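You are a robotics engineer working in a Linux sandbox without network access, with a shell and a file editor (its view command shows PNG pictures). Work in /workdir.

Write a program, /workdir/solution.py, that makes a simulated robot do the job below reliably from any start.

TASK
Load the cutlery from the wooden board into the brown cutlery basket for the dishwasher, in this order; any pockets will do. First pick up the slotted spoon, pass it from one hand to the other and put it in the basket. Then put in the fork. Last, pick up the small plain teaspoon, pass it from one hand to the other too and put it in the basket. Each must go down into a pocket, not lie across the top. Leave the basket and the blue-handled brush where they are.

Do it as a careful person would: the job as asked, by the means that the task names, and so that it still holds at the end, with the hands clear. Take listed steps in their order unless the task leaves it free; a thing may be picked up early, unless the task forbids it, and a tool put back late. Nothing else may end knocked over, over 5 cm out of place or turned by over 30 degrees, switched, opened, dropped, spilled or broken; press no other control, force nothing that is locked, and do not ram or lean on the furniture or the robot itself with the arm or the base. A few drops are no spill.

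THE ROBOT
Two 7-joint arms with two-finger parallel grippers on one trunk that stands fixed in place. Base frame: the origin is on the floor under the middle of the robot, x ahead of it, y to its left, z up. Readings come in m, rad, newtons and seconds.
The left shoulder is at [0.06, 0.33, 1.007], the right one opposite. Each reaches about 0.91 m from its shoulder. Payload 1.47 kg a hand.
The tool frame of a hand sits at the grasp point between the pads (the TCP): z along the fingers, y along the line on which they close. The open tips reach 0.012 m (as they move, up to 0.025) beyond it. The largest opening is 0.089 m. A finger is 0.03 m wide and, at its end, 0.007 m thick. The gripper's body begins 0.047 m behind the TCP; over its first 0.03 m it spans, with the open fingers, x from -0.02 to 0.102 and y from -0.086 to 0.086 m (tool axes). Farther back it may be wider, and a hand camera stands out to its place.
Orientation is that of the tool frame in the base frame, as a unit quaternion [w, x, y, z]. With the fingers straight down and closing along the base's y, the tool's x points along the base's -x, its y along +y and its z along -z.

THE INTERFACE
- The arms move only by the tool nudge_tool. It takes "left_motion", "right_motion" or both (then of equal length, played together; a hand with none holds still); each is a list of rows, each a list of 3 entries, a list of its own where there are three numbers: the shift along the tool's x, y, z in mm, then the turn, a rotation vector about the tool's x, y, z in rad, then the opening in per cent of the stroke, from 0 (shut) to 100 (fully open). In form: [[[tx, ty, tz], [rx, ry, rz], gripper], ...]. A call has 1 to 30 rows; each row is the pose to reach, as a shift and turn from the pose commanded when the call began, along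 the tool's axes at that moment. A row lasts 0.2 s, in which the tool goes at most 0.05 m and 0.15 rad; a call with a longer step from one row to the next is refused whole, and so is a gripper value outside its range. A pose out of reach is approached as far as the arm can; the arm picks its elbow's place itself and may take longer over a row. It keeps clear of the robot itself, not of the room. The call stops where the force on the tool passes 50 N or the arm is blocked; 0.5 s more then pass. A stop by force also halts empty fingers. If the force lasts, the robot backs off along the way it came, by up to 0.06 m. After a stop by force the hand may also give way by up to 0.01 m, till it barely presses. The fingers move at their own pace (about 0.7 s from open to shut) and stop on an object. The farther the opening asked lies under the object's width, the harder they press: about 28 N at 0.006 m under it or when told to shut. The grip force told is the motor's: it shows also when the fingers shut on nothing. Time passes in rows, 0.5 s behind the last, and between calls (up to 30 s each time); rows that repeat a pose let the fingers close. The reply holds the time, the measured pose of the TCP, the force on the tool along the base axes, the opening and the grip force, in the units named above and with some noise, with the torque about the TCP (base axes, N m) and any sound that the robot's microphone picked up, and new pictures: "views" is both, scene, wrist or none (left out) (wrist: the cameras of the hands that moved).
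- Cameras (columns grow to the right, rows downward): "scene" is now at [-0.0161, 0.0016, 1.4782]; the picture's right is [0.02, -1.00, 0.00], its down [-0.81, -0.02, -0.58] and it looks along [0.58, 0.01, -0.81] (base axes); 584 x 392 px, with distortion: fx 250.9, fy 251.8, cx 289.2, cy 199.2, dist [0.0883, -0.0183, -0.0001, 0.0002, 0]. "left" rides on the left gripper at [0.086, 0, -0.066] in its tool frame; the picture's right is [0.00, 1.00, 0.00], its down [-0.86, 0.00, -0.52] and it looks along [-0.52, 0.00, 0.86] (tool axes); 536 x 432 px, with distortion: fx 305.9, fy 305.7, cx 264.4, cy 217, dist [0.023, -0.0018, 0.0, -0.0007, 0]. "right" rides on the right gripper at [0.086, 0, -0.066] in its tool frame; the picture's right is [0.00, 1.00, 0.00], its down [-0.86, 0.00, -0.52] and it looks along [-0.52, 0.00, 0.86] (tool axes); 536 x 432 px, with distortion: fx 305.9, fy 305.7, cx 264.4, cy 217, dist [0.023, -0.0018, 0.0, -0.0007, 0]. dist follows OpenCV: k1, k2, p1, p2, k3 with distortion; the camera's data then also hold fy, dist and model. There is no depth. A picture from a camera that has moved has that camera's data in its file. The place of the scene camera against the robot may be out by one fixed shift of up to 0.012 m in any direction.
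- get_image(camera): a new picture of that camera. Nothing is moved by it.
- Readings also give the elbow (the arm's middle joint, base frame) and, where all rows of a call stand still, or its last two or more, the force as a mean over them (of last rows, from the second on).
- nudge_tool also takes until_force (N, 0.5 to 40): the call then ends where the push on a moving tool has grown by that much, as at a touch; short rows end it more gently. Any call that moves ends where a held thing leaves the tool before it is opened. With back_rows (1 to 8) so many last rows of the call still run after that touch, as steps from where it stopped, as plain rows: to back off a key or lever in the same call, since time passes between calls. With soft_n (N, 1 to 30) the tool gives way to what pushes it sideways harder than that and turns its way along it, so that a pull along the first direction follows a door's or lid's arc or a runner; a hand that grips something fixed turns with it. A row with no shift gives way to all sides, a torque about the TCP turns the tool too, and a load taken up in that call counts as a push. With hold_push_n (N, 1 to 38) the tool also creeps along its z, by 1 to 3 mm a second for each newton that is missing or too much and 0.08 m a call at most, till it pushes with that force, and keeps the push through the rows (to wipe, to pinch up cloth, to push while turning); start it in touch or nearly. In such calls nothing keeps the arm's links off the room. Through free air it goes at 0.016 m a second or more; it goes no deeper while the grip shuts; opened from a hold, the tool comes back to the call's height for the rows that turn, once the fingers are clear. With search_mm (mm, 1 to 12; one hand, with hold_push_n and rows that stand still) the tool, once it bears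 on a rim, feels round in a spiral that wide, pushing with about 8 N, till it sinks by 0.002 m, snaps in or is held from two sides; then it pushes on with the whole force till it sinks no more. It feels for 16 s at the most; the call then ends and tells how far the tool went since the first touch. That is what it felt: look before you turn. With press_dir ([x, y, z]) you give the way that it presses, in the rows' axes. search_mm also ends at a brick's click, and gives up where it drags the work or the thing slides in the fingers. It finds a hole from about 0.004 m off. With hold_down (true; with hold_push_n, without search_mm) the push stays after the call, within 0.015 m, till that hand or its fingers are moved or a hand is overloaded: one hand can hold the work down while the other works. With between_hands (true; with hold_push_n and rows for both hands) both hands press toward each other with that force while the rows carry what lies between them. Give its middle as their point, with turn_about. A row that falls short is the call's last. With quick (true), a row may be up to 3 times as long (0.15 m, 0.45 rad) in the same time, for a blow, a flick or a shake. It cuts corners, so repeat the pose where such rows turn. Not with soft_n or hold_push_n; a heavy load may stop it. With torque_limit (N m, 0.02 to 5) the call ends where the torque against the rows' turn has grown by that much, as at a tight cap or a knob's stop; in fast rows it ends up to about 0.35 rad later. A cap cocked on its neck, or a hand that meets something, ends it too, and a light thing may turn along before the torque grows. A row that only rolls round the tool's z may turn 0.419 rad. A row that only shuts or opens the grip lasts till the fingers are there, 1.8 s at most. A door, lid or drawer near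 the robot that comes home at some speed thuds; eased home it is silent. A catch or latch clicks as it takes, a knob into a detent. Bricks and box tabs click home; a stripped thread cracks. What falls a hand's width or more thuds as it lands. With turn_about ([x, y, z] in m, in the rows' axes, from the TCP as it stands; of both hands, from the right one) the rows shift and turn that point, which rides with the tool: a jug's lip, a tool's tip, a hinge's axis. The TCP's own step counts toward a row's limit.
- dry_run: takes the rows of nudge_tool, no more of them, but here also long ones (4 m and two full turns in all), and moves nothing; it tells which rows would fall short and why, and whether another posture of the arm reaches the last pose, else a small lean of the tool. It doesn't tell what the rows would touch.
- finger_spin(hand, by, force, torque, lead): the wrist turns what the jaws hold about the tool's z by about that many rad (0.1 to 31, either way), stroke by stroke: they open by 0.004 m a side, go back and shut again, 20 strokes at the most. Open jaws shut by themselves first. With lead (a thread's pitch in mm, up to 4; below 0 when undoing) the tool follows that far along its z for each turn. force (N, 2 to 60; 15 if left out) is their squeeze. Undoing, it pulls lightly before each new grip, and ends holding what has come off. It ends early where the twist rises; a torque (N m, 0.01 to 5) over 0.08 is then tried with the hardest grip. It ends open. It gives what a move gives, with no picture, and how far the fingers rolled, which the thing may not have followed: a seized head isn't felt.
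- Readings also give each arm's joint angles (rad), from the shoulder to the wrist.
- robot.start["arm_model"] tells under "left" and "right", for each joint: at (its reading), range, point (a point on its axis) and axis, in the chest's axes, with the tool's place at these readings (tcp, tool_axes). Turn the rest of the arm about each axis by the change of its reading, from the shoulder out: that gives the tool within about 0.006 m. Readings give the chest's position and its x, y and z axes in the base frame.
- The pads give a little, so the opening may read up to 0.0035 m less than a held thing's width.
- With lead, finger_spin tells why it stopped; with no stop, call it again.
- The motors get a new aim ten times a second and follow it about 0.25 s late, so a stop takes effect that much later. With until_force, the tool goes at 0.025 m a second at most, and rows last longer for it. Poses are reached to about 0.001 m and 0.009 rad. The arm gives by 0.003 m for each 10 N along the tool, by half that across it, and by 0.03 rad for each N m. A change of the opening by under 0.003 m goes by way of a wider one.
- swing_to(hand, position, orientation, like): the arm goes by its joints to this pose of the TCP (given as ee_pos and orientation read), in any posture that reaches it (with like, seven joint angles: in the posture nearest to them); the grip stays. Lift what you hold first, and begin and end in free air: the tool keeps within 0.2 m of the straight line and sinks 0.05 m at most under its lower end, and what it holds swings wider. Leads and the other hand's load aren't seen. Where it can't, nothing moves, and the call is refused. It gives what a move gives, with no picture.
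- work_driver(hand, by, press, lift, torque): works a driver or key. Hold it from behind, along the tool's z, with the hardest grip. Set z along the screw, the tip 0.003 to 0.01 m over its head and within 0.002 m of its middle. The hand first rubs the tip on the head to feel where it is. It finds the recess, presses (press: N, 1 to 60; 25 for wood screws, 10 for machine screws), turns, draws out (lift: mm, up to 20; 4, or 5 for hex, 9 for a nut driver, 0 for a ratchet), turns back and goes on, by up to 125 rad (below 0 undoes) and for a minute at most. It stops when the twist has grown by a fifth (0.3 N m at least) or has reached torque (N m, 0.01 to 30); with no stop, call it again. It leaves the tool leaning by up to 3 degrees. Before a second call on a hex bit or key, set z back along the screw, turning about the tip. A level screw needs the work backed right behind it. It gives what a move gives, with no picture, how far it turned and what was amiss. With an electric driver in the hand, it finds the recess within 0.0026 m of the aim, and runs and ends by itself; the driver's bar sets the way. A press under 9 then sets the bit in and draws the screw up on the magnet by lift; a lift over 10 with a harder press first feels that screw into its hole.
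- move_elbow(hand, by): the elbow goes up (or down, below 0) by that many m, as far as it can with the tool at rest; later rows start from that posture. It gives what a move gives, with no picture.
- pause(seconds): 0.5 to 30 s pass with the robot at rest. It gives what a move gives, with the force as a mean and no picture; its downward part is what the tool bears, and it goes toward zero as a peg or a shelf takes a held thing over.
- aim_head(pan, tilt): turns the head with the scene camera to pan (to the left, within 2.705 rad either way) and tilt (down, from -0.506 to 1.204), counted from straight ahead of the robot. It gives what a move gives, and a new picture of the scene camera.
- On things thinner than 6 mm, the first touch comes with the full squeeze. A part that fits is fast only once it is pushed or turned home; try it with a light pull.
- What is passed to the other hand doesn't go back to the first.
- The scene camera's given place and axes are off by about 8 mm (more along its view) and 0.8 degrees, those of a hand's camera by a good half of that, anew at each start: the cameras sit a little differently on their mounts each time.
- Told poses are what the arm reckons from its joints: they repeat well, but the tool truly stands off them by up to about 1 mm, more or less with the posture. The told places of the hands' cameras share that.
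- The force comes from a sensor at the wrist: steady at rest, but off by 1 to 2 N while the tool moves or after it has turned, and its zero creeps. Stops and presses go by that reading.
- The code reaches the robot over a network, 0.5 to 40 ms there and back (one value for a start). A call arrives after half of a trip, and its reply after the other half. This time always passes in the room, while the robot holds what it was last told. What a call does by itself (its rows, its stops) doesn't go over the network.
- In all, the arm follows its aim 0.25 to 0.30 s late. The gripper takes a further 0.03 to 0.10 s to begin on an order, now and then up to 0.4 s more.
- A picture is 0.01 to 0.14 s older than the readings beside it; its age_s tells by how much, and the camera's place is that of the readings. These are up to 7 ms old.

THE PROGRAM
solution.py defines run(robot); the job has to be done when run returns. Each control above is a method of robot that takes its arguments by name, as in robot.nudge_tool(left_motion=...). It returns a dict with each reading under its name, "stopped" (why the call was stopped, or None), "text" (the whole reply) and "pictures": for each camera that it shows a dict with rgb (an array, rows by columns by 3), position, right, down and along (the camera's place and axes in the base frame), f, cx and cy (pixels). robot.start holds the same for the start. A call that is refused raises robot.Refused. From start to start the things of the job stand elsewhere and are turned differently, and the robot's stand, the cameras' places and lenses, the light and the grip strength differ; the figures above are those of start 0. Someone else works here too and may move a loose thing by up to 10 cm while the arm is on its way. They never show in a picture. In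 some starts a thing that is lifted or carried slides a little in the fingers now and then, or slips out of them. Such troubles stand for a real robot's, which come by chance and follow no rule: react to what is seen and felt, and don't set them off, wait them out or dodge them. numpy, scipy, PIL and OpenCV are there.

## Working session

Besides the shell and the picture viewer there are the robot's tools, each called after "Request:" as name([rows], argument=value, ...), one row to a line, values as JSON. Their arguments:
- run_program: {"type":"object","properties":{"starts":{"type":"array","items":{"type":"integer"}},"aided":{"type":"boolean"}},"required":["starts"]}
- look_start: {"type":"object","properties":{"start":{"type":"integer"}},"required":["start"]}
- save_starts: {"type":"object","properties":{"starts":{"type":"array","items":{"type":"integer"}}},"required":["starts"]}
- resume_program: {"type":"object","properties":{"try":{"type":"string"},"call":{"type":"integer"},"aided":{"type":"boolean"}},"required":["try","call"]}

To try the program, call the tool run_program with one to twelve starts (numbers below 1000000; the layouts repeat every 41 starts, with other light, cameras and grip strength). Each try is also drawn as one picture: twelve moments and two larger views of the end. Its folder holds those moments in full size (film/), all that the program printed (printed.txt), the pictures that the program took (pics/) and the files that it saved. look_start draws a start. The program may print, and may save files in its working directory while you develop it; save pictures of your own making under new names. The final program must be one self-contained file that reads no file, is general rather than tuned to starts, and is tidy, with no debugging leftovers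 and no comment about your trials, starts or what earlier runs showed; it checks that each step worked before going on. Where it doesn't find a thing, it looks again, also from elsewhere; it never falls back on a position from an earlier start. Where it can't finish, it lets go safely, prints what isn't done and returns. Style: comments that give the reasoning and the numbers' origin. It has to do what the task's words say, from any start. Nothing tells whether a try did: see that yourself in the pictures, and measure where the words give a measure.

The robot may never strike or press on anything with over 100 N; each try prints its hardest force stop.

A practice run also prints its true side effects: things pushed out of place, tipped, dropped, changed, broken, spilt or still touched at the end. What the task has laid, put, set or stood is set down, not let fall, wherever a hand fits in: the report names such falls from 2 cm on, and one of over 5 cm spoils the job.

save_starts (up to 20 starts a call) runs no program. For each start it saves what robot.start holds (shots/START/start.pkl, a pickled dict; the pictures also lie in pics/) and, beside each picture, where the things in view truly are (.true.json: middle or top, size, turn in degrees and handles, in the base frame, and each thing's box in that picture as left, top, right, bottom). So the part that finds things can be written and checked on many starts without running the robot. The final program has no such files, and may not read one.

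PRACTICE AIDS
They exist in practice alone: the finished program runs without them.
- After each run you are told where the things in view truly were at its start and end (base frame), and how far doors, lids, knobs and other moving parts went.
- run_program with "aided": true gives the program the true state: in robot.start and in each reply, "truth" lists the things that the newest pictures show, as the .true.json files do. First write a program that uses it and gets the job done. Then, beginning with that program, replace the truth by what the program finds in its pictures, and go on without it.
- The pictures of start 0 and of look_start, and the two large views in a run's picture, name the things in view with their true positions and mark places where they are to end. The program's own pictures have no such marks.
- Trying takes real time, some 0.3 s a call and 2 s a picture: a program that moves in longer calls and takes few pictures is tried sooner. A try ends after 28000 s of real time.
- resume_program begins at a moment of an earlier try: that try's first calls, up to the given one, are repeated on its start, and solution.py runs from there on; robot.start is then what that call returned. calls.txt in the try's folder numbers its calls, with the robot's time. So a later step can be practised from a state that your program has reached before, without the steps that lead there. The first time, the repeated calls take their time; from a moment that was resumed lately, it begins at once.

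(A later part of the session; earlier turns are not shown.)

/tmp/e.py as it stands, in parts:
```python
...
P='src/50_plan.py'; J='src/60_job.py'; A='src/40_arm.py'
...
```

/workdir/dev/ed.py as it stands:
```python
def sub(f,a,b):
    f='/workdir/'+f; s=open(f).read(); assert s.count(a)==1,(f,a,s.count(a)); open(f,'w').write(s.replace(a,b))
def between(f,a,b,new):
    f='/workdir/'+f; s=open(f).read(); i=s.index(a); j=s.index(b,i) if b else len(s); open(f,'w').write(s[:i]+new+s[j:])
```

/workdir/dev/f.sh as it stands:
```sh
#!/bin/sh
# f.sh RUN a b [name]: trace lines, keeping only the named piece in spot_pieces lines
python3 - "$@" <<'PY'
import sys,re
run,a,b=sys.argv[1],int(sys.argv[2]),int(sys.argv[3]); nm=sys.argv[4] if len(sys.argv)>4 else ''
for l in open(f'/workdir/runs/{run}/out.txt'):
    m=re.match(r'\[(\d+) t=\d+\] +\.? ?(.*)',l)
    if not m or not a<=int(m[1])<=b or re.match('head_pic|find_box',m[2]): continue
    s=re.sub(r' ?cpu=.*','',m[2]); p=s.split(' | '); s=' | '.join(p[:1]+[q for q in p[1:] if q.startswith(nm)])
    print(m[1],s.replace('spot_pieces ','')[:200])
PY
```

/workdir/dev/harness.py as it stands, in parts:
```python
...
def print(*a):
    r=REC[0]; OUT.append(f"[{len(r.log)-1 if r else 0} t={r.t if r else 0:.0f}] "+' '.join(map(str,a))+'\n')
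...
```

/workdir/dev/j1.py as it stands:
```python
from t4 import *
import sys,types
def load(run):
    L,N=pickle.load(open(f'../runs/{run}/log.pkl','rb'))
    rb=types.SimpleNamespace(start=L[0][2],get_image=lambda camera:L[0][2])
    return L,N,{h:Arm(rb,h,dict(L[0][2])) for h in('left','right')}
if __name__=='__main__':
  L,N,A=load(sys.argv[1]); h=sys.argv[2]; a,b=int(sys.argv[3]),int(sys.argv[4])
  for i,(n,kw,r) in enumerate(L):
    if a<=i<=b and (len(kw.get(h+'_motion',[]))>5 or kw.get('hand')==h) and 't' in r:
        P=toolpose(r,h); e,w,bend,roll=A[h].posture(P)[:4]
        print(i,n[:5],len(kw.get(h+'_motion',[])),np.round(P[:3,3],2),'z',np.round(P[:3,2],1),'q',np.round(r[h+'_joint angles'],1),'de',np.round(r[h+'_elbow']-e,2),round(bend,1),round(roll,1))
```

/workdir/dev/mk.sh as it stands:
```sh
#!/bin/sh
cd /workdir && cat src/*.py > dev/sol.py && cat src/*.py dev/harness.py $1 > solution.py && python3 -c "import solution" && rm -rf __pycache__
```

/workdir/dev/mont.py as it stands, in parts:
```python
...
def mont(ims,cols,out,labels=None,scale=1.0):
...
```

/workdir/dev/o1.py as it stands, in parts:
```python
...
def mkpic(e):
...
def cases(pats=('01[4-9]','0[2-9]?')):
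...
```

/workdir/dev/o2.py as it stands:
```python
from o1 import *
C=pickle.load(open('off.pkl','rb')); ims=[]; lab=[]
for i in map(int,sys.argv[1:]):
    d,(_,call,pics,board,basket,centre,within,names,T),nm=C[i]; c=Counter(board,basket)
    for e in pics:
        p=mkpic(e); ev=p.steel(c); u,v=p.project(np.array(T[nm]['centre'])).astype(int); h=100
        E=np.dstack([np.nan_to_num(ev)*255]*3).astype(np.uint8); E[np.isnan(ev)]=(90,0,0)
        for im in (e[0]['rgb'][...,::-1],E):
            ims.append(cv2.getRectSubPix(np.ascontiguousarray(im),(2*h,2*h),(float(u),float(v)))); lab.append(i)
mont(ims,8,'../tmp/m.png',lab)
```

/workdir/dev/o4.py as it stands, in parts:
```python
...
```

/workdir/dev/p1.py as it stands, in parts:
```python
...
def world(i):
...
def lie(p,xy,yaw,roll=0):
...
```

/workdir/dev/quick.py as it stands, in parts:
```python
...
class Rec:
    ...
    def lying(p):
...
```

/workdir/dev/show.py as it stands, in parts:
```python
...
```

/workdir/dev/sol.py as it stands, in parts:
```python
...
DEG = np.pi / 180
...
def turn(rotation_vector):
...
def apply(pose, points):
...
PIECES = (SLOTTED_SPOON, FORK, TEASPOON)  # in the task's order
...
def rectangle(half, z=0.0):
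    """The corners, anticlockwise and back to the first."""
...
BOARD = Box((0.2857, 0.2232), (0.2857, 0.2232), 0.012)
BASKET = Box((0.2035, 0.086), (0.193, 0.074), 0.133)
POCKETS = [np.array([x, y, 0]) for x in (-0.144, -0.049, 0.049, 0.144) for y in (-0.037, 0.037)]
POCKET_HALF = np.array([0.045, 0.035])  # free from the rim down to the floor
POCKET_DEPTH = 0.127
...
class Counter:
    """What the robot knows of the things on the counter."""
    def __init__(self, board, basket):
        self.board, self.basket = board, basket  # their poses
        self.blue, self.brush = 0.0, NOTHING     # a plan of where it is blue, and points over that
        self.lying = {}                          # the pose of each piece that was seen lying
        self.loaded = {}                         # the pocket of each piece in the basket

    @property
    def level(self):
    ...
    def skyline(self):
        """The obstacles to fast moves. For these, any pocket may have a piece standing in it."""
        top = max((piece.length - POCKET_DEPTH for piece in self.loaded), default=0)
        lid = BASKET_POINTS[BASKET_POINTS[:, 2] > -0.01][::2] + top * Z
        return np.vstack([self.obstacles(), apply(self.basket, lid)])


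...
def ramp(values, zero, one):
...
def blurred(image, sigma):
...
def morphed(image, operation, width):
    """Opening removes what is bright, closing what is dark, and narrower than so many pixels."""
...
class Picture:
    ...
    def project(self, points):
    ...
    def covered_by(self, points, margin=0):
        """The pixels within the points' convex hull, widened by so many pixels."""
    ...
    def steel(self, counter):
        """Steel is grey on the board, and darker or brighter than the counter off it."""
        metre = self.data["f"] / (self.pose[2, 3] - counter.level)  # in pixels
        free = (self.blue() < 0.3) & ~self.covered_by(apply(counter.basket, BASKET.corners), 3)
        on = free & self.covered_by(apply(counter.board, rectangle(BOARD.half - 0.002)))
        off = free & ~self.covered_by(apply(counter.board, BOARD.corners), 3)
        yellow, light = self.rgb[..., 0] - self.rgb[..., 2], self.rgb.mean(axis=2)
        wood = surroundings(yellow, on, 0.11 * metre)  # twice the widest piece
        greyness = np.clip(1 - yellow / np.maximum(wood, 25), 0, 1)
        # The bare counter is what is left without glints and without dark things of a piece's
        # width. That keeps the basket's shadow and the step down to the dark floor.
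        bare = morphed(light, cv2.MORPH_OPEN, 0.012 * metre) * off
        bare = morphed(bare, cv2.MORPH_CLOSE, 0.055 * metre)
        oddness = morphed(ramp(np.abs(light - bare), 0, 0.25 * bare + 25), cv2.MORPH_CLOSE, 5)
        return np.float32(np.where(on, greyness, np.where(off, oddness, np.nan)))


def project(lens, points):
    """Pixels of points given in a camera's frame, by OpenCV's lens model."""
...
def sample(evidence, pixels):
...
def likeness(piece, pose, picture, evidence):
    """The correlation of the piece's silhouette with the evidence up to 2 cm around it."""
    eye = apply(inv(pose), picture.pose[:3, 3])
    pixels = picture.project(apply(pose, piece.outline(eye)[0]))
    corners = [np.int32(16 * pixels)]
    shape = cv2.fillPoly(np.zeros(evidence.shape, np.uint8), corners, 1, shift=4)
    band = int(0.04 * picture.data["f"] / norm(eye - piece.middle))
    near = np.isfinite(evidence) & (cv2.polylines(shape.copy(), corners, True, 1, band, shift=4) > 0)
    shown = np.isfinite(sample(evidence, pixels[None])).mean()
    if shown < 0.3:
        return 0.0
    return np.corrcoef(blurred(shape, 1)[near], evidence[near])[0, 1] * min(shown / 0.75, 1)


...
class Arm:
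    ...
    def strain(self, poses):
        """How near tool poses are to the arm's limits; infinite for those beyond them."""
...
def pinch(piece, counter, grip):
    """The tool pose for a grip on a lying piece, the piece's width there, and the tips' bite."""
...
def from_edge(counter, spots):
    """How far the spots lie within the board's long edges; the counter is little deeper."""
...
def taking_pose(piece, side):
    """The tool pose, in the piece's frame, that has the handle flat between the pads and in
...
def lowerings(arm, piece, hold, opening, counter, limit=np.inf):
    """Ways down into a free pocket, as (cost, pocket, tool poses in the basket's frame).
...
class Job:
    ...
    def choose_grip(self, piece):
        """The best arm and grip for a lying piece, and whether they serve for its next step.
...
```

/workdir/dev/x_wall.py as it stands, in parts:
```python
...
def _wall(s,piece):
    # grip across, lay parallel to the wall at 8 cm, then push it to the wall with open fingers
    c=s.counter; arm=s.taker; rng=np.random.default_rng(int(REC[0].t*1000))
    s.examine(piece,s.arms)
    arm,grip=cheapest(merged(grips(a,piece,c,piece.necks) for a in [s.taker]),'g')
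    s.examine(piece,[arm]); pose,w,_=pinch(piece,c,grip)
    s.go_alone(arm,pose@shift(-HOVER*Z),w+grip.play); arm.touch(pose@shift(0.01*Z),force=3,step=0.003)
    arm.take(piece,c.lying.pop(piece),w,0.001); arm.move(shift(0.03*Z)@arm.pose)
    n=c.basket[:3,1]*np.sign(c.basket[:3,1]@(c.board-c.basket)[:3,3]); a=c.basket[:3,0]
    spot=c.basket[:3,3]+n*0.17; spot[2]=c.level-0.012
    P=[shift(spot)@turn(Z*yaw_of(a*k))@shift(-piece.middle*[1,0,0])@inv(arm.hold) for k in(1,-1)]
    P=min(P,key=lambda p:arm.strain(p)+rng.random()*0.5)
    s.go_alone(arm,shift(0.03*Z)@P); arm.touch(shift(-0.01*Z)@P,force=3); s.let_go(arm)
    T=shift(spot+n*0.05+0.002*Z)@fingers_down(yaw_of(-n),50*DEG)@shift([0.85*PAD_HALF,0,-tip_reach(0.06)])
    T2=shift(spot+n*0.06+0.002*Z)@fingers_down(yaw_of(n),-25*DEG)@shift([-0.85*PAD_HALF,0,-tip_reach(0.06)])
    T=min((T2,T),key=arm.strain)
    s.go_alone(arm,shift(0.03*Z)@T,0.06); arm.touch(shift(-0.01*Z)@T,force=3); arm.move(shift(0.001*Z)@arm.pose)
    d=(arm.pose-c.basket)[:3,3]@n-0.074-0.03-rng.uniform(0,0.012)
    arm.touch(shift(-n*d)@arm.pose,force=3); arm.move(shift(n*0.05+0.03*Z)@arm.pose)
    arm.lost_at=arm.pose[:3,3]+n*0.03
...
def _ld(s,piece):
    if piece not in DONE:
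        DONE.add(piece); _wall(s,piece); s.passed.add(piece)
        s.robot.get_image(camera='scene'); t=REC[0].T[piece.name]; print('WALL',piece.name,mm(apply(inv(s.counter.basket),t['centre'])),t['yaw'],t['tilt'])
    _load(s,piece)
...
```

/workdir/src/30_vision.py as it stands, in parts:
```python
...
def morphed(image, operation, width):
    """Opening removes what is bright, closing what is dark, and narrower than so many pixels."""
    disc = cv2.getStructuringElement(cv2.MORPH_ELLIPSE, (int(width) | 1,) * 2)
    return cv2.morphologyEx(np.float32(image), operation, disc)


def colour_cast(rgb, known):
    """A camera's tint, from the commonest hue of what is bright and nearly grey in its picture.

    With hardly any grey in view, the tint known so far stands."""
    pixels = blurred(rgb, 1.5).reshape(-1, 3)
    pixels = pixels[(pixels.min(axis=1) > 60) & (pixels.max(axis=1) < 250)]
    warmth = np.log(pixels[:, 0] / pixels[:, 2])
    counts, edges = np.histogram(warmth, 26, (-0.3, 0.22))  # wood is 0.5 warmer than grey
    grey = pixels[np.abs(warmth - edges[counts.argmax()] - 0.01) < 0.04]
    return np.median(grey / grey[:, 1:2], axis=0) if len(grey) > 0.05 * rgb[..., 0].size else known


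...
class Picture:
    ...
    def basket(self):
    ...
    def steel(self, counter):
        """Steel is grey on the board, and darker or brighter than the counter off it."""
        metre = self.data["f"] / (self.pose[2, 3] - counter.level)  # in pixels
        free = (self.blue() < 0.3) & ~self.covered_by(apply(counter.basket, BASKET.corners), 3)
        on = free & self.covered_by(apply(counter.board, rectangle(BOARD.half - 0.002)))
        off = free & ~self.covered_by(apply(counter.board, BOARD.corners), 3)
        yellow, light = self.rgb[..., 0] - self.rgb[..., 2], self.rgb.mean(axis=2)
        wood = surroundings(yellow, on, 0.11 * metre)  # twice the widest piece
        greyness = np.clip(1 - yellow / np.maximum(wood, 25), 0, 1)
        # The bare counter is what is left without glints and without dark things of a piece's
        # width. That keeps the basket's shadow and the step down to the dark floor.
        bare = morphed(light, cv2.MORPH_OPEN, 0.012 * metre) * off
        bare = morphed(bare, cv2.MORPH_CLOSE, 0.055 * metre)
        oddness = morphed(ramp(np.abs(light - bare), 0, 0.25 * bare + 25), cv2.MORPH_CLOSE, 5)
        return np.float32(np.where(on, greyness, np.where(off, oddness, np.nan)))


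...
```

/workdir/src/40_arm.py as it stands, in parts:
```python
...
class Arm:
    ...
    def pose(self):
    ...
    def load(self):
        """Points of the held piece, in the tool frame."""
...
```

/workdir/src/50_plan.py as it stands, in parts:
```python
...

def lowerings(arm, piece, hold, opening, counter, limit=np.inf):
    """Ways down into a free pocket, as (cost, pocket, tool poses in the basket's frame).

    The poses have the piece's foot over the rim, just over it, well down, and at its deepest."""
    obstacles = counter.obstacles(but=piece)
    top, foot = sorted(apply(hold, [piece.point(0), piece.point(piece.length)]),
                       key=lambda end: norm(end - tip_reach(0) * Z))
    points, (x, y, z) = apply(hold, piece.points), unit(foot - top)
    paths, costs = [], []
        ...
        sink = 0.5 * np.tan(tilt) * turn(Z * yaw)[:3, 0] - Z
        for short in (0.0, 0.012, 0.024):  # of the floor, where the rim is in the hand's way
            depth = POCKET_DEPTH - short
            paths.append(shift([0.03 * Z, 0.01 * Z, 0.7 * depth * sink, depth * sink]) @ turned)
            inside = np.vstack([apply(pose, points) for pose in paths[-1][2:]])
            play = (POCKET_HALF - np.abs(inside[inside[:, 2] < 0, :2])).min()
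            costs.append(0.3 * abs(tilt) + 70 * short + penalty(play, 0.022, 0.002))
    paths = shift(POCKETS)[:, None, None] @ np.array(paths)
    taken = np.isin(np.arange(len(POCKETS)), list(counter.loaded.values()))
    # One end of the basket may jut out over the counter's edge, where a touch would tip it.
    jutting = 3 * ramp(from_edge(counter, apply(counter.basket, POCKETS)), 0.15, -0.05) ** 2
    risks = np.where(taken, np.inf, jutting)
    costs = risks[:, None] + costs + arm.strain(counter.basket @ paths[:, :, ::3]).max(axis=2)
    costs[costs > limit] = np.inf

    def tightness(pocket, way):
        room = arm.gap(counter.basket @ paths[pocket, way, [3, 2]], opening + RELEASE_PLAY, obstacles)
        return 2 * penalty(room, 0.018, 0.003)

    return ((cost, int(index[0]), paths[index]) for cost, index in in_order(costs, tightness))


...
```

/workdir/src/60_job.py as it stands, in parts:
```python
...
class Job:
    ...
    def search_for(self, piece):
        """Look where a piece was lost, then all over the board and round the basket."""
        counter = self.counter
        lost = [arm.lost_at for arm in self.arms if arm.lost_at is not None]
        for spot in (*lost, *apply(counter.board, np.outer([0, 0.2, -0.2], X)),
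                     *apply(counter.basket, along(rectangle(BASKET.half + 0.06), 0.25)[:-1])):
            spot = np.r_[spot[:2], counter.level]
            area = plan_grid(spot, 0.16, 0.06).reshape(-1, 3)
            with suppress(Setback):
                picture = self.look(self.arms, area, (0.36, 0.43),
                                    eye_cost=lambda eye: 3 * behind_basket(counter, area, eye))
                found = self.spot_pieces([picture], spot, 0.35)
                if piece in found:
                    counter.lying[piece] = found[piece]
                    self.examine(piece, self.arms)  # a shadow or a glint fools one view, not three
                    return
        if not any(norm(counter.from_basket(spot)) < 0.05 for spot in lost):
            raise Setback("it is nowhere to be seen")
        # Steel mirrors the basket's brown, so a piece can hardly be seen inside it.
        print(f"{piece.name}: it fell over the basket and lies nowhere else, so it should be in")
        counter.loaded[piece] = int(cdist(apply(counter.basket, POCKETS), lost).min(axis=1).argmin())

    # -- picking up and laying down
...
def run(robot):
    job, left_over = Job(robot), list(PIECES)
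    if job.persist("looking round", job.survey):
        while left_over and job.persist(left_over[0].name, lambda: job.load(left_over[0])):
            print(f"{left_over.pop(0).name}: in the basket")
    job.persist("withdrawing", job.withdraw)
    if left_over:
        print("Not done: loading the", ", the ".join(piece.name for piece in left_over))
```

View /workdir/runs/020_start9/film.png

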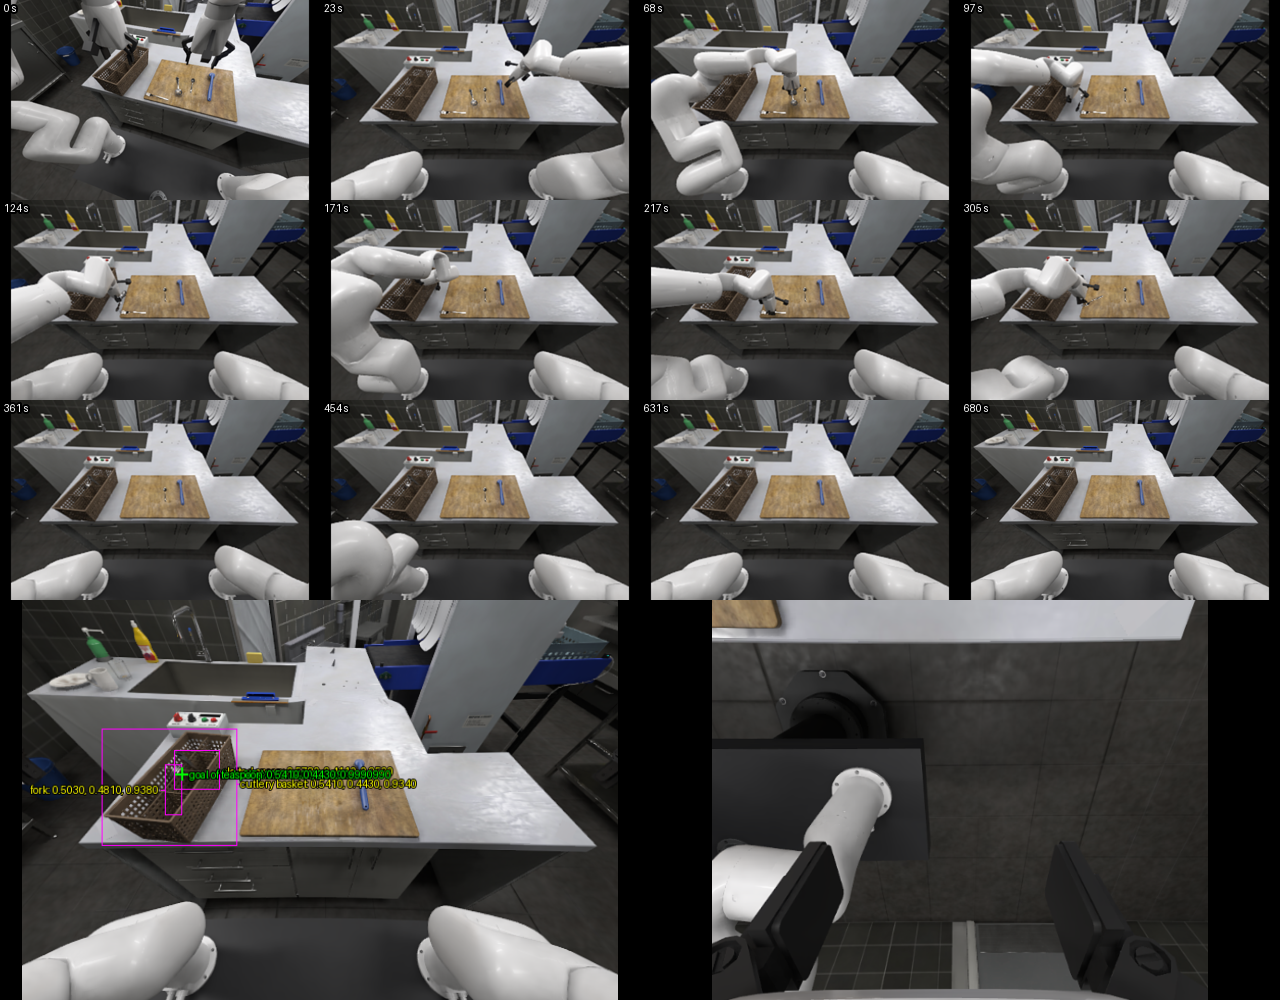

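```bash
cd /workdir/dev; cat ../src/*.py > sol.py; cat > p2.py <<'EOF'
from p1 import *
def seq(i):
    j,T=world(i); c=j.counter; s=f"{i:2d} yaw{T['cutlery basket']['yaw']%180:4.0f} "; es=[]
    for p in PIECES:
        t=T[p.name]
        if p.to_pass: arm=j.taker; outs=[next(lowerings(arm,p,inv(taking_pose(p,sd)),0.003,c)) for sd in(1,)]; g=''
        else:
            c.lying[p]=lie(p,t['centre'][:2],t['yaw']*DEG); arm,gr,ok=j.choose_grip(p); pose,w,_=pinch(p,c,gr)
            outs=[next(lowerings(arm,p,inv(pose)@c.lying.pop(p),w,c))]; g=f"{arm.side[0]}{gr.place}{'' if ok else ' NO'} "
        cost,k,path=outs[0]; c.loaded[p]=k; q=apply(c.basket,POCKETS[k]); e=from_edge(c,q); es.append(e)
        s+=f"| {g}pk{k} c{cost:.1f} edge{e*100*np.sign(c.board[0,3]-q[0]):4.0f} "
    return s,es
if __name__=='__main__':
    from multiprocessing import Pool
    with Pool(2) as P: R=P.map(seq,range(20))
    print('\n'.join(r[0] for r in R)); print(np.mean([r[1] for r in R],0),np.min([r[1] for r in R],0))
EOF
python3 p2.py
```

```text
 0 yaw 146 | pk2 c0.0 edge  18 | r0.15 pk7 c0.1 edge  13 | pk6 c0.8 edge   7 
 1 yaw 101 | pk2 c0.1 edge  18 | r0.15 pk3 c0.2 edge  20 | pk5 c0.7 edge  10 
 2 yaw 156 | pk5 c0.2 edge  11 | l0.15 pk0 c0.3 edge  12 | pk7 c0.9 edge   7 
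 3 yaw  79 | pk4 c0.1 edge  13 | r0.15 pk1 c1.1 edge -14 | pk5 c1.1 edge  11 
 4 yaw 169 | pk5 c0.0 edge  15 | l0.15 pk0 c0.3 edge  11 | pk7 c0.5 edge  13 
 5 yaw 113 | pk0 c0.2 edge  11 | l0.15 pk5 c0.1 edge -19 | pk1 c0.7 edge   8 
 6 yaw 100 | pk3 c0.1 edge  17 | l0.15 pk0 c0.3 edge   9 | pk7 c1.8 edge  -9 
 7 yaw 142 | pk4 c0.0 edge  14 | l0.15 pk0 c0.2 edge -19 | pk7 c0.4 edge  14 
 8 yaw  49 | pk3 c0.1 edge  17 | l0.15 pk6 c1.5 edge   7 | pk5 c1.2 edge   9 
 9 yaw  83 | pk4 c0.0 edge  13 | l0.15 pk3 c0.2 edge  22 | pk7 c1.5 edge   3 
10 yaw 179 | pk5 c0.0 edge  21 | r0.15 pk6 c0.2 edge  13 | pk0 c0.0 edge  14 
11 yaw 138 | pk4 c0.0 edge  18 | l0.15 pk7 c0.2 edge  19 | pk2 c0.6 edge  12 
12 yaw  95 | pk3 c0.0 edge  17 | r0.15 pk2 c0.2 edge  17 | pk0 c1.1 edge   8 
13 yaw  50 | pk5 c0.1 edge  12 | l0.15 pk1 c0.2 edge -18 | pk6 c0.7 edge   9 
14 yaw  22 | pk3 c0.1 edge  15 | l0.15 pk6 c1.0 edge  14 | pk7 c0.8 edge   7 
15 yaw 119 | pk3 c0.0 edge  18 | r0.15 pk0 c0.1 edge  13 | pk7 c1.2 edge -10 
16 yaw 157 | pk1 c0.0 edge  18 | l0.15 pk7 c0.2 edge -15 | pk5 c0.5 edge -19 
17 yaw  90 | pk3 c0.1 edge  16 | r0.15 pk0 c0.6 edge   7 | pk1 c3.6 edge   7 
18 yaw  35 | pk2 c0.1 edge  16 | l0.15 pk6 c0.2 edge -17 | pk0 c0.6 edge  11 
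19 yaw 105 | pk3 c0.1 edge  18 | r0.15 pk0 c0.3 edge  11 | pk7 c2.2 edge  -8 
[0.15748626 0.14573544 0.09768997] [0.10610435 0.0692     0.02676419]
```

```bash
cd /workdir/dev; cat > /tmp/e.py <<'EOF'
import sys; sys.path.insert(0,'/workdir/dev')
from ed import *
P='src/50_plan.py'; J='src/60_job.py'; T='src/20_things.py'
between(P,'    taken = np.isin(','    costs[costs > limit]','''    costs = (pocket_costs(counter)[:, None] + costs
             + arm.strain(counter.basket @ paths[:, :, ::3]).max(axis=2))
''')
sub(P,'def lowerings(','''def pocket_costs(counter):
    """Pockets near the counter's edge are shunned: the basket may jut out there, and a piece
    that slips may bounce to the floor. Filling them in pairs leaves the hand room at the rest."""
    costs = 3 * ramp(from_edge(counter, apply(counter.basket, POCKETS)), 0.2, -0.05) ** 2
    for pocket in counter.loaded.values():
        costs += 0.5 / len(counter.loaded) * (POCKETS[:, 0] != POCKETS[pocket, 0])
        costs[pocket] = np.inf
    return costs - costs.min()


def lowerings(''')
sub(T,'POCKETS = [np.array([x, y, 0]) for x in (-0.144, -0.049, 0.049, 0.144) for y in (-0.037, 0.037)]','POCKETS = np.array([(x, y, 0) for x in (-0.144, -0.049, 0.049, 0.144) for y in (-0.037, 0.037)])')
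EOF
python3 /tmp/e.py; cat ../src/*.py > sol.py; python3 p2.py
```

```text
 0 yaw 146 | pk2 c0.1 edge  18 | r0.15 pk7 c0.8 edge  13 | pk6 c1.1 edge   7 
 1 yaw 101 | pk2 c0.1 edge  18 | r0.15 pk3 c0.2 edge  20 | pk5 c0.9 edge  10 
 2 yaw 156 | pk1 c0.4 edge  19 | l0.15 pk0 c0.2 edge  12 | pk5 c0.3 edge  11 
 3 yaw  79 | pk4 c0.3 edge  13 | r0.15 pk1 c1.4 edge -14 | pk5 c1.2 edge  11 
 4 yaw 169 | pk3 c0.1 edge  16 | l0.15 pk2 c0.3 edge   9 | pk7 c0.2 edge  13 
 5 yaw 113 | pk2 c0.3 edge  19 | l0.15 pk3 c0.4 edge  16 | pk0 c1.0 edge  11 
 6 yaw 100 | pk2 c0.1 edge  18 | l0.15 pk3 c0.2 edge  17 | pk0 c1.2 edge   9 
 7 yaw 142 | pk5 c0.1 edge  20 | l0.15 pk4 c0.4 edge  14 | pk0 c0.4 edge -19 
 8 yaw  49 | pk3 c0.1 edge  17 | l0.15 pk1 c1.9 edge -21 | pk4 c1.0 edge  14 
 9 yaw  83 | pk2 c0.1 edge -22 | l0.15 pk3 c0.2 edge  22 | pk4 c0.6 edge  13 
10 yaw 179 | pk5 c0.0 edge  21 | l0.15 pk1 c0.4 edge  21 | pk0 c0.3 edge  14 
11 yaw 138 | pk4 c0.0 edge  18 | l0.15 pk5 c0.4 edge  13 | pk7 c0.8 edge  19 
12 yaw  95 | pk2 c0.0 edge  17 | l0.15 pk3 c0.2 edge  17 | pk0 c1.4 edge   8 
13 yaw  50 | pk3 c0.1 edge  19 | l0.15 pk4 c1.6 edge  17 | pk6 c1.2 edge   9 
14 yaw  22 | pk3 c0.2 edge  15 | l0.15 pk6 c1.6 edge  14 | pk7 c1.1 edge   7 
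15 yaw 119 | pk3 c0.0 edge  18 | r0.15 pk0 c0.8 edge  13 | pk7 c1.8 edge -10 
16 yaw 157 | pk3 c0.0 edge  22 | l0.15 pk7 c0.7 edge -15 | pk0 c0.7 edge -20 
17 yaw  90 | pk3 c0.1 edge  16 | r0.15 pk2 c0.7 edge  16 | pk0 c1.4 edge   7 
18 yaw  35 | pk4 c0.1 edge  22 | l0.15 pk1 c1.4 edge  17 | pk0 c0.7 edge  11 
19 yaw 105 | pk2 c0.1 edge  20 | l0.15 pk3 c0.2 edge  18 | pk0 c0.9 edge  11 
[0.18442607 0.15989662 0.11683277] [0.1271602  0.09222943 0.0692    ]
```

```bash
cd /workdir/dev; cat > o5.py <<'EOF'
from o1 import *
R=pickle.load(open('thr.pkl','rb')); F=[r for r in R if not r[5] and r[4]>=(0.72 if r[2]==1 else 0.62)]
seen=set(); ims=[]; lab=[]
A={(d,n[1]):n for d,n in cases(('01[6-9]',)) if any(r[:2]==(d,n[1]) for r in F)}
for r in F:
    k=(r[0],tuple(np.round(r[6],1)))
    if k in seen: continue
    seen.add(k); _,call,pics,board,basket,centre,within,names,T=A[r[:2]]; c=Counter(board,basket); e=pics[0]
    p=mkpic(e); ev=p.steel(c); u,v=p.project(np.array(r[6])).astype(int); h=80
    E=np.dstack([np.nan_to_num(ev)*255]*3).astype(np.uint8); E[np.isnan(ev)]=(90,0,0)
    for im in (e[0]['rgb'][...,::-1],E):
        ims.append(cv2.getRectSubPix(np.ascontiguousarray(im),(2*h,2*h),(float(u),float(v)))); lab.append(f"{r[2]} {r[3][:4]} {r[4]}")
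mont(ims[:32],8,'../tmp/m.png',lab)
EOF
python3 o5.py
```

```text
(no output)
```

View /workdir/tmp/m.png

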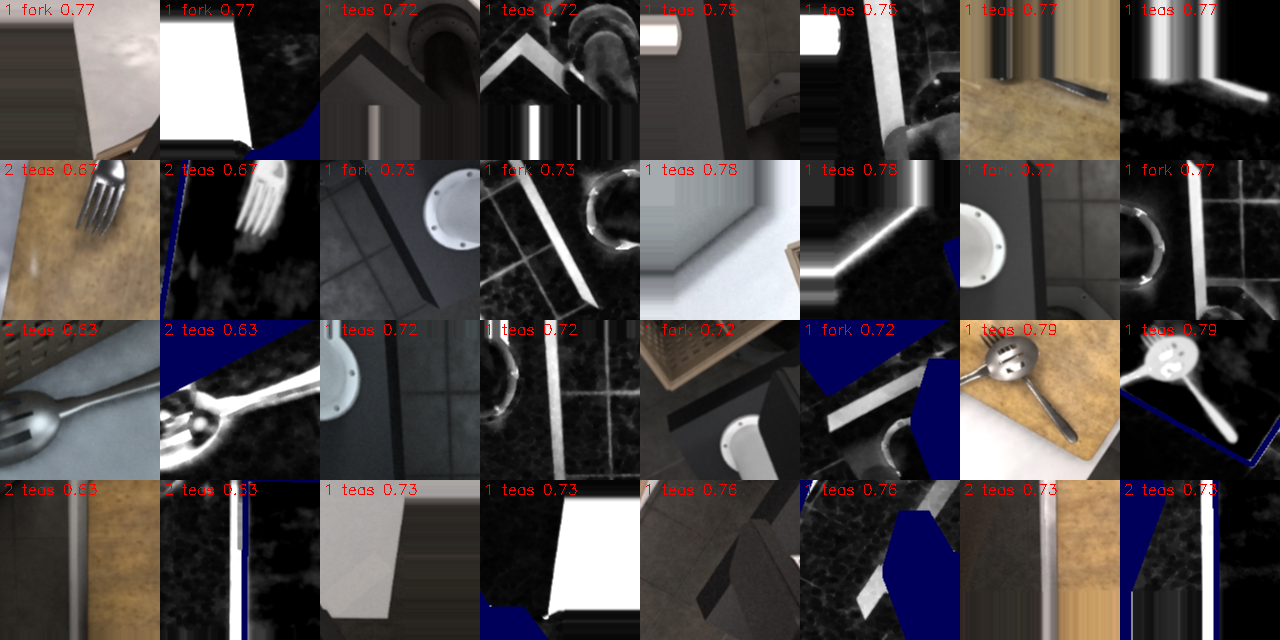

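```bash
cd /workdir/dev; cat > /tmp/e.py <<'EOF'
import sys; sys.path.insert(0,'/workdir/dev')
from ed import *
P='src/50_plan.py'; J='src/60_job.py'; T='src/20_things.py'; V='src/30_vision.py'
sub(V,'''cv2.MORPH_CLOSE, 5)
        return np.float32(np.where(on''','''cv2.MORPH_CLOSE, 5)
        oddness *= ramp(bare, 60, 90)  # the floor reads under 75
        return np.float32(np.where(on''')
sub(V,'''    return np.corrcoef(blurred(shape, 1)[near], evidence[near])[0, 1] * min(shown / 0.75, 1)''','''    (own, shared), (_, its) = np.cov(blurred(shape, 1)[near], evidence[near])
    return shared / np.sqrt(own * max(its, 0.2 * own) + 1e-9) * min(shown / 0.75, 1)''')
sub(V,'''    """The correlation of the piece's silhouette with the evidence up to 2 cm around it."""''','''    """The correlation of the piece's silhouette with the evidence up to 2 cm around it, reduced
    if that evidence is faint or over a quarter of the piece is out of sight."""''')
sub(T,'''        self.loaded = {}                         # the pocket of each piece in the basket
''','''        self.loaded = {}                         # the pocket of each piece in the basket
        self.strays = []                         # those of them that fell in unseen
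''')
sub(T,'''For these, any pocket may have a piece standing in it."""
        top = max((piece.length - POCKET_DEPTH for piece in self.loaded), default=0)''','''For these, a stray piece may stand in any pocket."""
        top = max((piece.length - POCKET_DEPTH for piece in self.strays), default=0)''')
sub(J,'''        print(f"{piece.name}: it fell over the basket and lies nowhere else, so it should be in")
        counter.loaded[piece] = int(cdist(apply(counter.basket, POCKETS), lost).min(axis=1).argmin())
''','''        counter.loaded[piece] = cdist(apply(counter.basket, POCKETS), lost).min(axis=1).argmin()
        counter.strays.append(piece)
''')
sub(J,'''            print(f"{left_over.pop(0).name}: in the basket")
''','''            piece = left_over.pop(0)
            if piece in job.counter.strays:
                print(f"{piece.name}: not confirmed; it fell over the basket and lies nowhere else")
            else:
                print(f"{piece.name}: in the basket")
''')
EOF
python3 /tmp/e.py; cat ../src/*.py > sol.py; python3 o3.py old | tail -22; python3 o4.py
```

```text
3 slot 1 0.76 0.51  2
4 slot 2 0.79 0.51  2
5 slot 2 0.78 0.56  1
6 slot 2 0.78 0.56  1
10 slot 1 0.00 0.40 99
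11 slot 1 0.00 0.81 99
12 slot 2 0.50 0.54  1
13 slot 1 0.72 0.81  1
14 slot 2 0.80 0.50  1
47 slot 2 0.75 0.50  1
65 teas 1 0.00 0.69 99
66 teas 1 0.00 0.48 99
67 teas 1 0.00 0.48 99
old found 52 of 60 false 3 two: mean 0.84 min 0.5 err 1.3 2.9
1 True [ 0  0  0  0  6  7  3 20 59 51]
1 False [23 22  9  9  9  4  0  0  0  0]
2 True [ 0  0  0  1  3  8 11 27 87 17]
2 False [7 7 7 3 2 0 0 0 0 0]
```

```bash
cd /workdir/dev; sed -i 's/0.72 if r\[2\]==1 else 0.62/0.7 if r[2]==1 else 0.65/' o5.py; python3 o5.py; python3 - <<'EOF'
from o1 import *
C=pickle.load(open('off.pkl','rb'))
for i in (12,13,14,4,47,63):
    d,(_,call,pics,board,basket,centre,within,names,T),nm=C[i]; c=Counter(board,basket)
    for e in pics:
        p=mkpic(e); light=p.rgb.mean(2); m=p.data['f']/(p.pose[2,3]-c.level)
        bare=morphed(morphed(light,cv2.MORPH_OPEN,.012*m)*~p.covered_by(apply(basket,BASKET.corners),3),cv2.MORPH_CLOSE,.055*m)
        t=T[nm]; pts=np.array(t['centre'])+np.outer([-.07,0,.07],turn(Z*t['yaw']*DEG)[:3,0])
        print(i,sample(bare,p.project(pts)[None]).round(),end=' ')
EOF
```

```text
12 [[ nan 117.  66.]] 12 [[ nan 105.  40.]] 13 [[241. 152.  97.]] 14 [[169. 152. 107.]] 14 [[143. 134.  97.]] 4 [[187. 159. 125.]] 4 [[220. 223. 180.]] 47 [[229. 189. 178.]] 47 [[134. 166. 156.]] 63 [[ 67. 149. 180.]] 
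```

View /workdir/tmp/m.png

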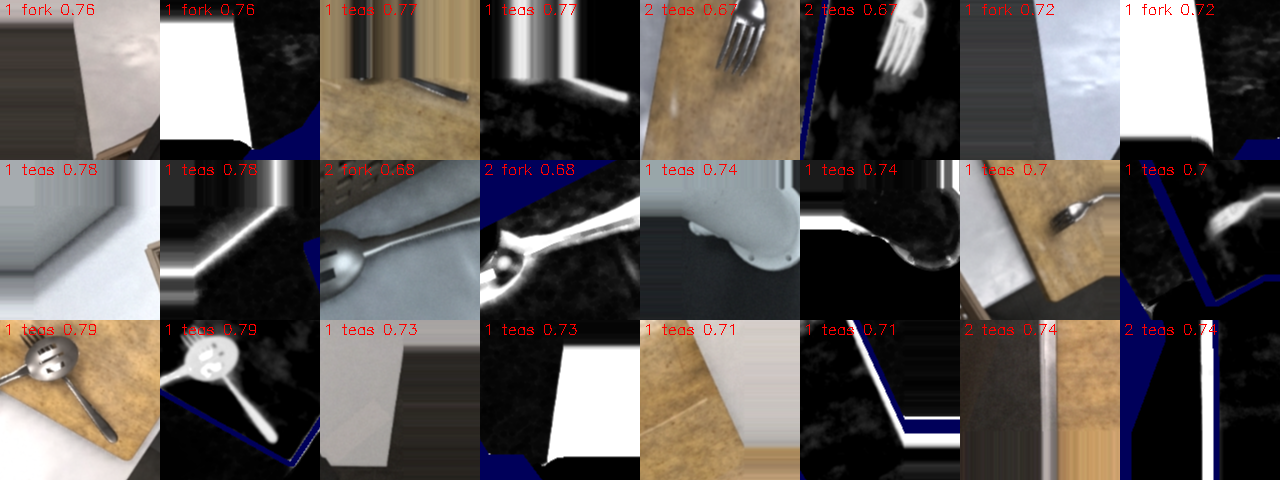

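```bash
cd /workdir/dev; cat > /tmp/e.py <<'EOF'
import sys; sys.path.insert(0,'/workdir/dev')
from ed import *
V='src/30_vision.py'
between(V,'    disc = cv2.getStruct','def colour_cast','''    radius = int(width / 2)
    disc = cv2.getStructuringElement(cv2.MORPH_ELLIPSE, (2 * radius + 1,) * 2)
    padded = cv2.morphologyEx(np.pad(np.float32(image), radius, "edge"), operation, disc)
    return padded[radius:radius + image.shape[0], radius:radius + image.shape[1]]


''')
sub(V,'rectangle(BOARD.half - 0.002)','rectangle(BOARD.half - 0.007)')
W='dev/x_wall.py'
sub(W,"spot=c.basket[:3,3]+n*0.17;","spot=c.basket[:3,3]+n*0.155;")
sub(W,"spot+n*0.05+","spot+n*0.035+"); sub(W,"spot+n*0.06+","spot+n*0.035+")
sub(W,"        DONE.add(piece); _wall(s,piece); s.passed.add(piece)","        if piece not in s.counter.lying: s.search_for(piece)\n        _wall(s,piece); DONE.add(piece); s.passed.add(piece)")
EOF
python3 /tmp/e.py; sh mk.sh dev/x_wall.py; python3 o3.py old | tail -1; python3 o4.py
```

```text
old found 52 of 60 false 4 two: mean 0.841 min 0.5 err 1.3 2.9
1 True [ 0  0  0  0  7  6  4 18 56 56]
1 False [19 12 10  7  2  4  0  0  0  0]
2 True [ 0  0  0  1  2  8 12 24 89 18]
2 False [ 6  5  3 10  0  0  0  0  0  0]
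```

Request:
run_program(starts=[12,5], aided=true)

```text
start 12: the program ran to its end; ended at 685 s after 371 calls; force stops 0; side effects: none; picture: runs/021_start12/film.png
truly, at the start (base frame, m): slotted spoon middle [0.589, -0.048, 0.89], turned 178.0 degrees; cutlery basket middle [0.581, 0.311, 0.934], turned -85.0 degrees; fork middle [0.461, -0.033, 0.89], turned 93.0 degrees; teaspoon middle [0.567, -0.22, 0.887], turned 0.0 degrees; large wooden board middle [0.587, -0.21, 0.874], turned -90.0 degrees
truly, at the end (base frame, m): slotted spoon middle [0.629, 0.302, 0.959], turned -84.0 degrees; cutlery basket middle [0.58, 0.317, 0.934], turned -84.0 degrees; fork middle [0.527, 0.288, 0.958], turned 108.0 degrees; teaspoon middle [0.446, 0.279, 0.932], turned -144.0 degrees
truly, parts that move: left bench cupboard door turns from 0 (shut) to 108 (open) degrees: 0 at the start, 0 to 0 on the way, 0 at the end; top bench drawer unit drawer slides from 0 (shut) to 475 (open) mm: 0 at the start, 0 to 0 on the way, 0 at the end; second bench drawer unit drawer slides from 0 (shut) to 475 (open) mm: 0 at the start, 0 to 0 on the way, 0 at the end; red stop button slides from 0 (shut) to 4 (open) mm: -0 at the start, -0 to -0 on the way, -0 at the end; green wash button slides from 0 (shut) to 4 (open) mm: -0 at the start, -0 to -0 on the way, -0 at the end; belt switch turns from 0 (shut) to 50 (open) degrees: 0 at the start, 0 to 0 on the way, 0 at the end; right bench cupboard door turns from 0 (shut) to 108 (open) degrees: 0 at the start, 0 to 0 on the way, 0 at the end

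start 5: the program ran to its end; ended at 975 s after 614 calls; force stops 0; side effects: none; picture: runs/021_start5/film.png
truly, at the start (base frame, m): slotted spoon middle [0.655, 0.046, 0.89], turned 176.0 degrees; cutlery basket middle [0.641, 0.602, 0.934], turned -67.0 degrees; fork middle [0.57, 0.202, 0.89], turned 127.0 degrees; teaspoon middle [0.62, -0.024, 0.887], turned 0.0 degrees; large wooden board middle [0.64, -0.014, 0.874], turned -90.0 degrees; dish brush middle [0.64, -0.144, 0.9], turned 0.0 degrees
truly, at the end (base frame, m): slotted spoon middle [0.631, 0.551, 0.952], turned 155.0 degrees; cutlery basket middle [0.64, 0.606, 0.934], turned -66.0 degrees; fork middle [0.587, 0.62, 0.938], turned -4.0 degrees; teaspoon middle [0.674, 0.522, 0.875], turned 34.0 degrees
truly, parts that move: top bench drawer unit drawer slides from 0 (shut) to 475 (open) mm: 0 at the start, 0 to 0 on the way, 0 at the end; red stop button slides from 0 (shut) to 4 (open) mm: -0 at the start, -0 to -0 on the way, -0 at the end; green wash button slides from 0 (shut) to 4 (open) mm: -0 at the start, -0 to -0 on the way, -0 at the end; second bench drawer unit drawer slides from 0 (shut) to 475 (open) mm: 0 at the start, 0 to 0 on the way, 0 at the end; belt switch turns from 0 (shut) to 50 (open) degrees: 0 at the start, 0 to 0 on the way, 0 at the end; main switch turns from 0 (shut) to 90 (open) degrees: 0 at the start, 0 to 0 on the way, 0 at the end; third bench drawer unit drawer slides from 0 (shut) to 475 (open) mm: 0 at the start, 0 to 0 on the way, 0 at the end; left bench cupboard door turns from 0 (shut) to 108 (open) degrees: 0 at the start, 0 to 0 on the way, 0 at the end
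```

```bash
cd /workdir; python3 dev/sum.py 021; for s in 12 5; do sh dev/f.sh 021_start$s 0 999 | grep -B2 -A1 " drag" | sed 's/ | [a-z]* \[[^|]*tilt 0 | / | /' | cut -c1-170; done
```

```text
021_start5 [614 t=975] END cpu 198 in 2 maxerr 93 L0.106[180,0,10]play009 L057[180,-40,0] L048[0,25,0] L048[180,-25,0] L096[0,40,0] L057[180,-40,0] L085[180,0,10] L0.15[180,25,0]
      [57 t=102] WALL slotted spoon [-4, -108, -123] -157.0 0
      [83 t=141] slotted spoon: no hand fitted round it, so it has been drawn into the open
      [121 t=202] slotted spoon: it lay awkwardly, and has been laid down anew
      [141 t=246] slotted spoon: it met something on its way into the pocket
      [179 t=316] slotted spoon: it lay awkwardly, and has been laid down anew
      [237 t=435] WALL fork [2, -102, -123] -159.0 0
      [263 t=471] fork: no hand fitted round it, so it has been drawn into the open
      [290 t=516] fork: it lay awkwardly, and has been laid down anew
      [349 t=619] WALL teaspoon [-1, -92, -126] 34.0 7
      [397 t=681] teaspoon: it is nowhere to be seen 446 484 532 571 612
      [614 t=975] Not done: loading the teaspoon
021_start12 [371 t=685] END cpu 141 in 3 maxerr 2 L096[180,0,10]play009 L048[0,25,0] L048[180,-25,0] L048[180,0,0] L048[180,-12,0] L0.15[180,12,10]play009 L064[180,0,-22]play009 L04[0,55,0]
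      [58 t=98] WALL slotted spoon [-4, -140, -122] -176.0 0
      [92 t=155] slotted spoon: it lay awkwardly, and has been laid down anew
      [108 t=193] slotted spoon: it slipped out of the left hand
      [197 t=354] WALL fork [-1, -99, -122] -176.0 0
      [230 t=407] fork: no hand fitted round it, so it has been drawn into the open
      [304 t=549] WALL teaspoon [-5, -123, -125] 23.0 0
      [336 t=600] teaspoon: it lay awkwardly, and has been laid down anew
218 views 2 | fork [589, 215, 876] yaw -175 pitch 1 roll 0 err [1, 2, -2] 1 tilt 0
221 touch left hit=True left [-12, 0, 9] w=0.0
222 drag [4, -50, 0] at [657, 160, 898] z [ 0.    0.77 -0.64] x [-0.    0.64  0.77]
230 views 2 | fork [593, 167, 876] yaw -177 pitch 1 roll 0 err [1, 1, -2] 1 tilt 0
72 views 2 | slot [681, 506, 874] yaw -157 pitch -0 roll 0 err [0, 2, -4] 0 tilt 0
75 touch left hit=True left [-7, 0, 7] w=0.0
76 drag [20, -46, 0] at [626, 419, 898] z [ 0.2   0.74 -0.64] x [0.17 0.62 0.77]
83 views 2 | slot [691, 477, 875] yaw -146 pitch 0 roll -1 err [0, 1, -3] 0 tilt 0
--
252 views 2 | fork [682, 511, 876] yaw -158 pitch -0 roll -1 err [-2, 2, -2] 1 tilt 0
255 touch left hit=True left [-11, -1, 9] w=0.0
256 drag [18, -46, 0] at [760, 478, 899] z [ 0.    0.77 -0.64] x [-0.    0.64  0.77]
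263 views 2 | fork [700, 469, 876] yaw -162 pitch 0 roll -1 err [0, 2, -2] 0 tilt 0
```

```bash
cd /workdir/dev; python3 o1.py | tr -d "'" | grep 021_start5 | cut -c1-330; python3 show.py 021_start5 134 143 slot | grep -v "dry_r" | cut -c1-260; sh f.sh 021_start5 121 141 slot
```

```text
(021_start5, slotted spoon, (0.681, 0.504, 0.878)) [153:60/1, 154:66/2, 155:72/2]
(021_start5, slotted spoon, (0.691, 0.476, 0.878)) [156:83/2, 157:86/1, 158:92/2, 159:98/2, 160:107/2]
(021_start5, fork, (0.684, 0.509, 0.878)) [161:240/1, 162:246/2, 163:252/2]
(021_start5, fork, (0.7, 0.467, 0.878)) [164:263/2, 165:266/1, 166:272/2, 167:278/2]
(021_start5, teaspoon, (0.674, 0.522, 0.875)) [168:352/1, 169:372/1, 170:375/1, 171:378/1, 172:381/1, 173:384/1, 174:387/1, 175:402/1, 176:422/1, 177:425/1, 178:431/2, 179:434/1, 180:437/1, 181:440/1, 182:443/1, 183:449/1, 184:465/1, 185:468/1, 186:471/1, 187:475/1, 188:478/1, 189:481/1, 190:487/1, 191:507/1, 192:510/1, 193:517/
134 nudge {'left_motion': 1} t=233.5 p=[0.5432, 0.0321, 0.9381] w=0.0176 g=28.2 F=[0.0, 0.1, -0.4] q=[0.4, 0.2, 0.3, 2.0, -0.6, 0.8, 1.4] [([0.588, 0.048, 0.905], 20.0, 16)]
136 nudge {'left_motion': 24} t=239.2 p=[0.5909, 0.2283, 1.0538] w=0.0176 g=27.5 F=[0.0, 0.1, -1.3] q=[0.4, 0.7, 0.2, 1.0, -1.0, 2.1, -1.0] [([0.586, 0.257, 1.003], 100.0, 101)]
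138 nudge {'left_motion': 13} t=242.5 p=[0.611, 0.5524, 1.1745] w=0.0176 g=27.6 F=[-0.3, 0.2, -1.2] q=[-0.0, 0.4, 0.0, 1.3, -1.0, 1.7, -1.4] [([0.606, 0.581, 1.124], 100.0, 101)]
139 get_i {'camera': 'scene'} [([0.606, 0.581, 1.124], 100.0, 101)]
140 nudge {'left_motion': 25, 'until_force': 2} t=245.2 p=[0.6117, 0.5497, 1.1402] w=0.0176 g=26.9 F=[0.5, 0.2, 0.7] q=[-0.0, 0.4, 0.0, 1.4, -1.0, 1.6, -1.3] {'stopped': "stopped in row 10 (left hand): the force on the tool changed by as much as was asked; the
141 nudge {'left_motion': 2} t=246.2 p=[0.6116, 0.5522, 1.174] w=0.0176 g=26.7 F=[0.2, 0.3, -0.9] q=[-0.0, 0.4, 0.0, 1.3, -1.0, 1.7, -1.4] [([0.607, 0.581, 1.124], 100.0, 100)]
143 nudge {'left_motion': 15} t=250.2 p=[0.7308, 0.1558, 0.9818] w=0.0176 g=27.9 F=[0.3, -0.3, 0.3] q=[-0.2, 0.7, 0.5, 1.1, 0.1, 1.2, -1.2] [([0.739, 0.11, 0.943], -80.0, 21)]
121 lay_down 
121 slotted spoon: it lay awkwardly, and has been laid down anew
121 choose_grip left place 0.057 side/lean/cant [180.0, -40.0, 0.0] play 0.018
127 views 2 | slot [589, 50, 886] yaw 21 pitch -0 roll 1 err [-1, 1, -4] 1 tilt 0
127 choose_grip left place 0.048 side/lean/cant [0.0, 25.0, 0.0] play 0.018
130 still_lies True
131 touch left hit=False left [0, 1, 0] w=34.7
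132 touch left hit=True left [0, 0, 9] w=34.7
133 take left slotted spoon w=17.9 at [544, 33, 909]
136 turn_upright 
140 touch left hit=True left [77, 0, 37] w=17.6
141 slotted spoon: it met something on its way into the pocket
```

```bash
cd /workdir/dev; python3 o2.py 168 169 170 171 172 173 174 175
```

```text
(no output)
```

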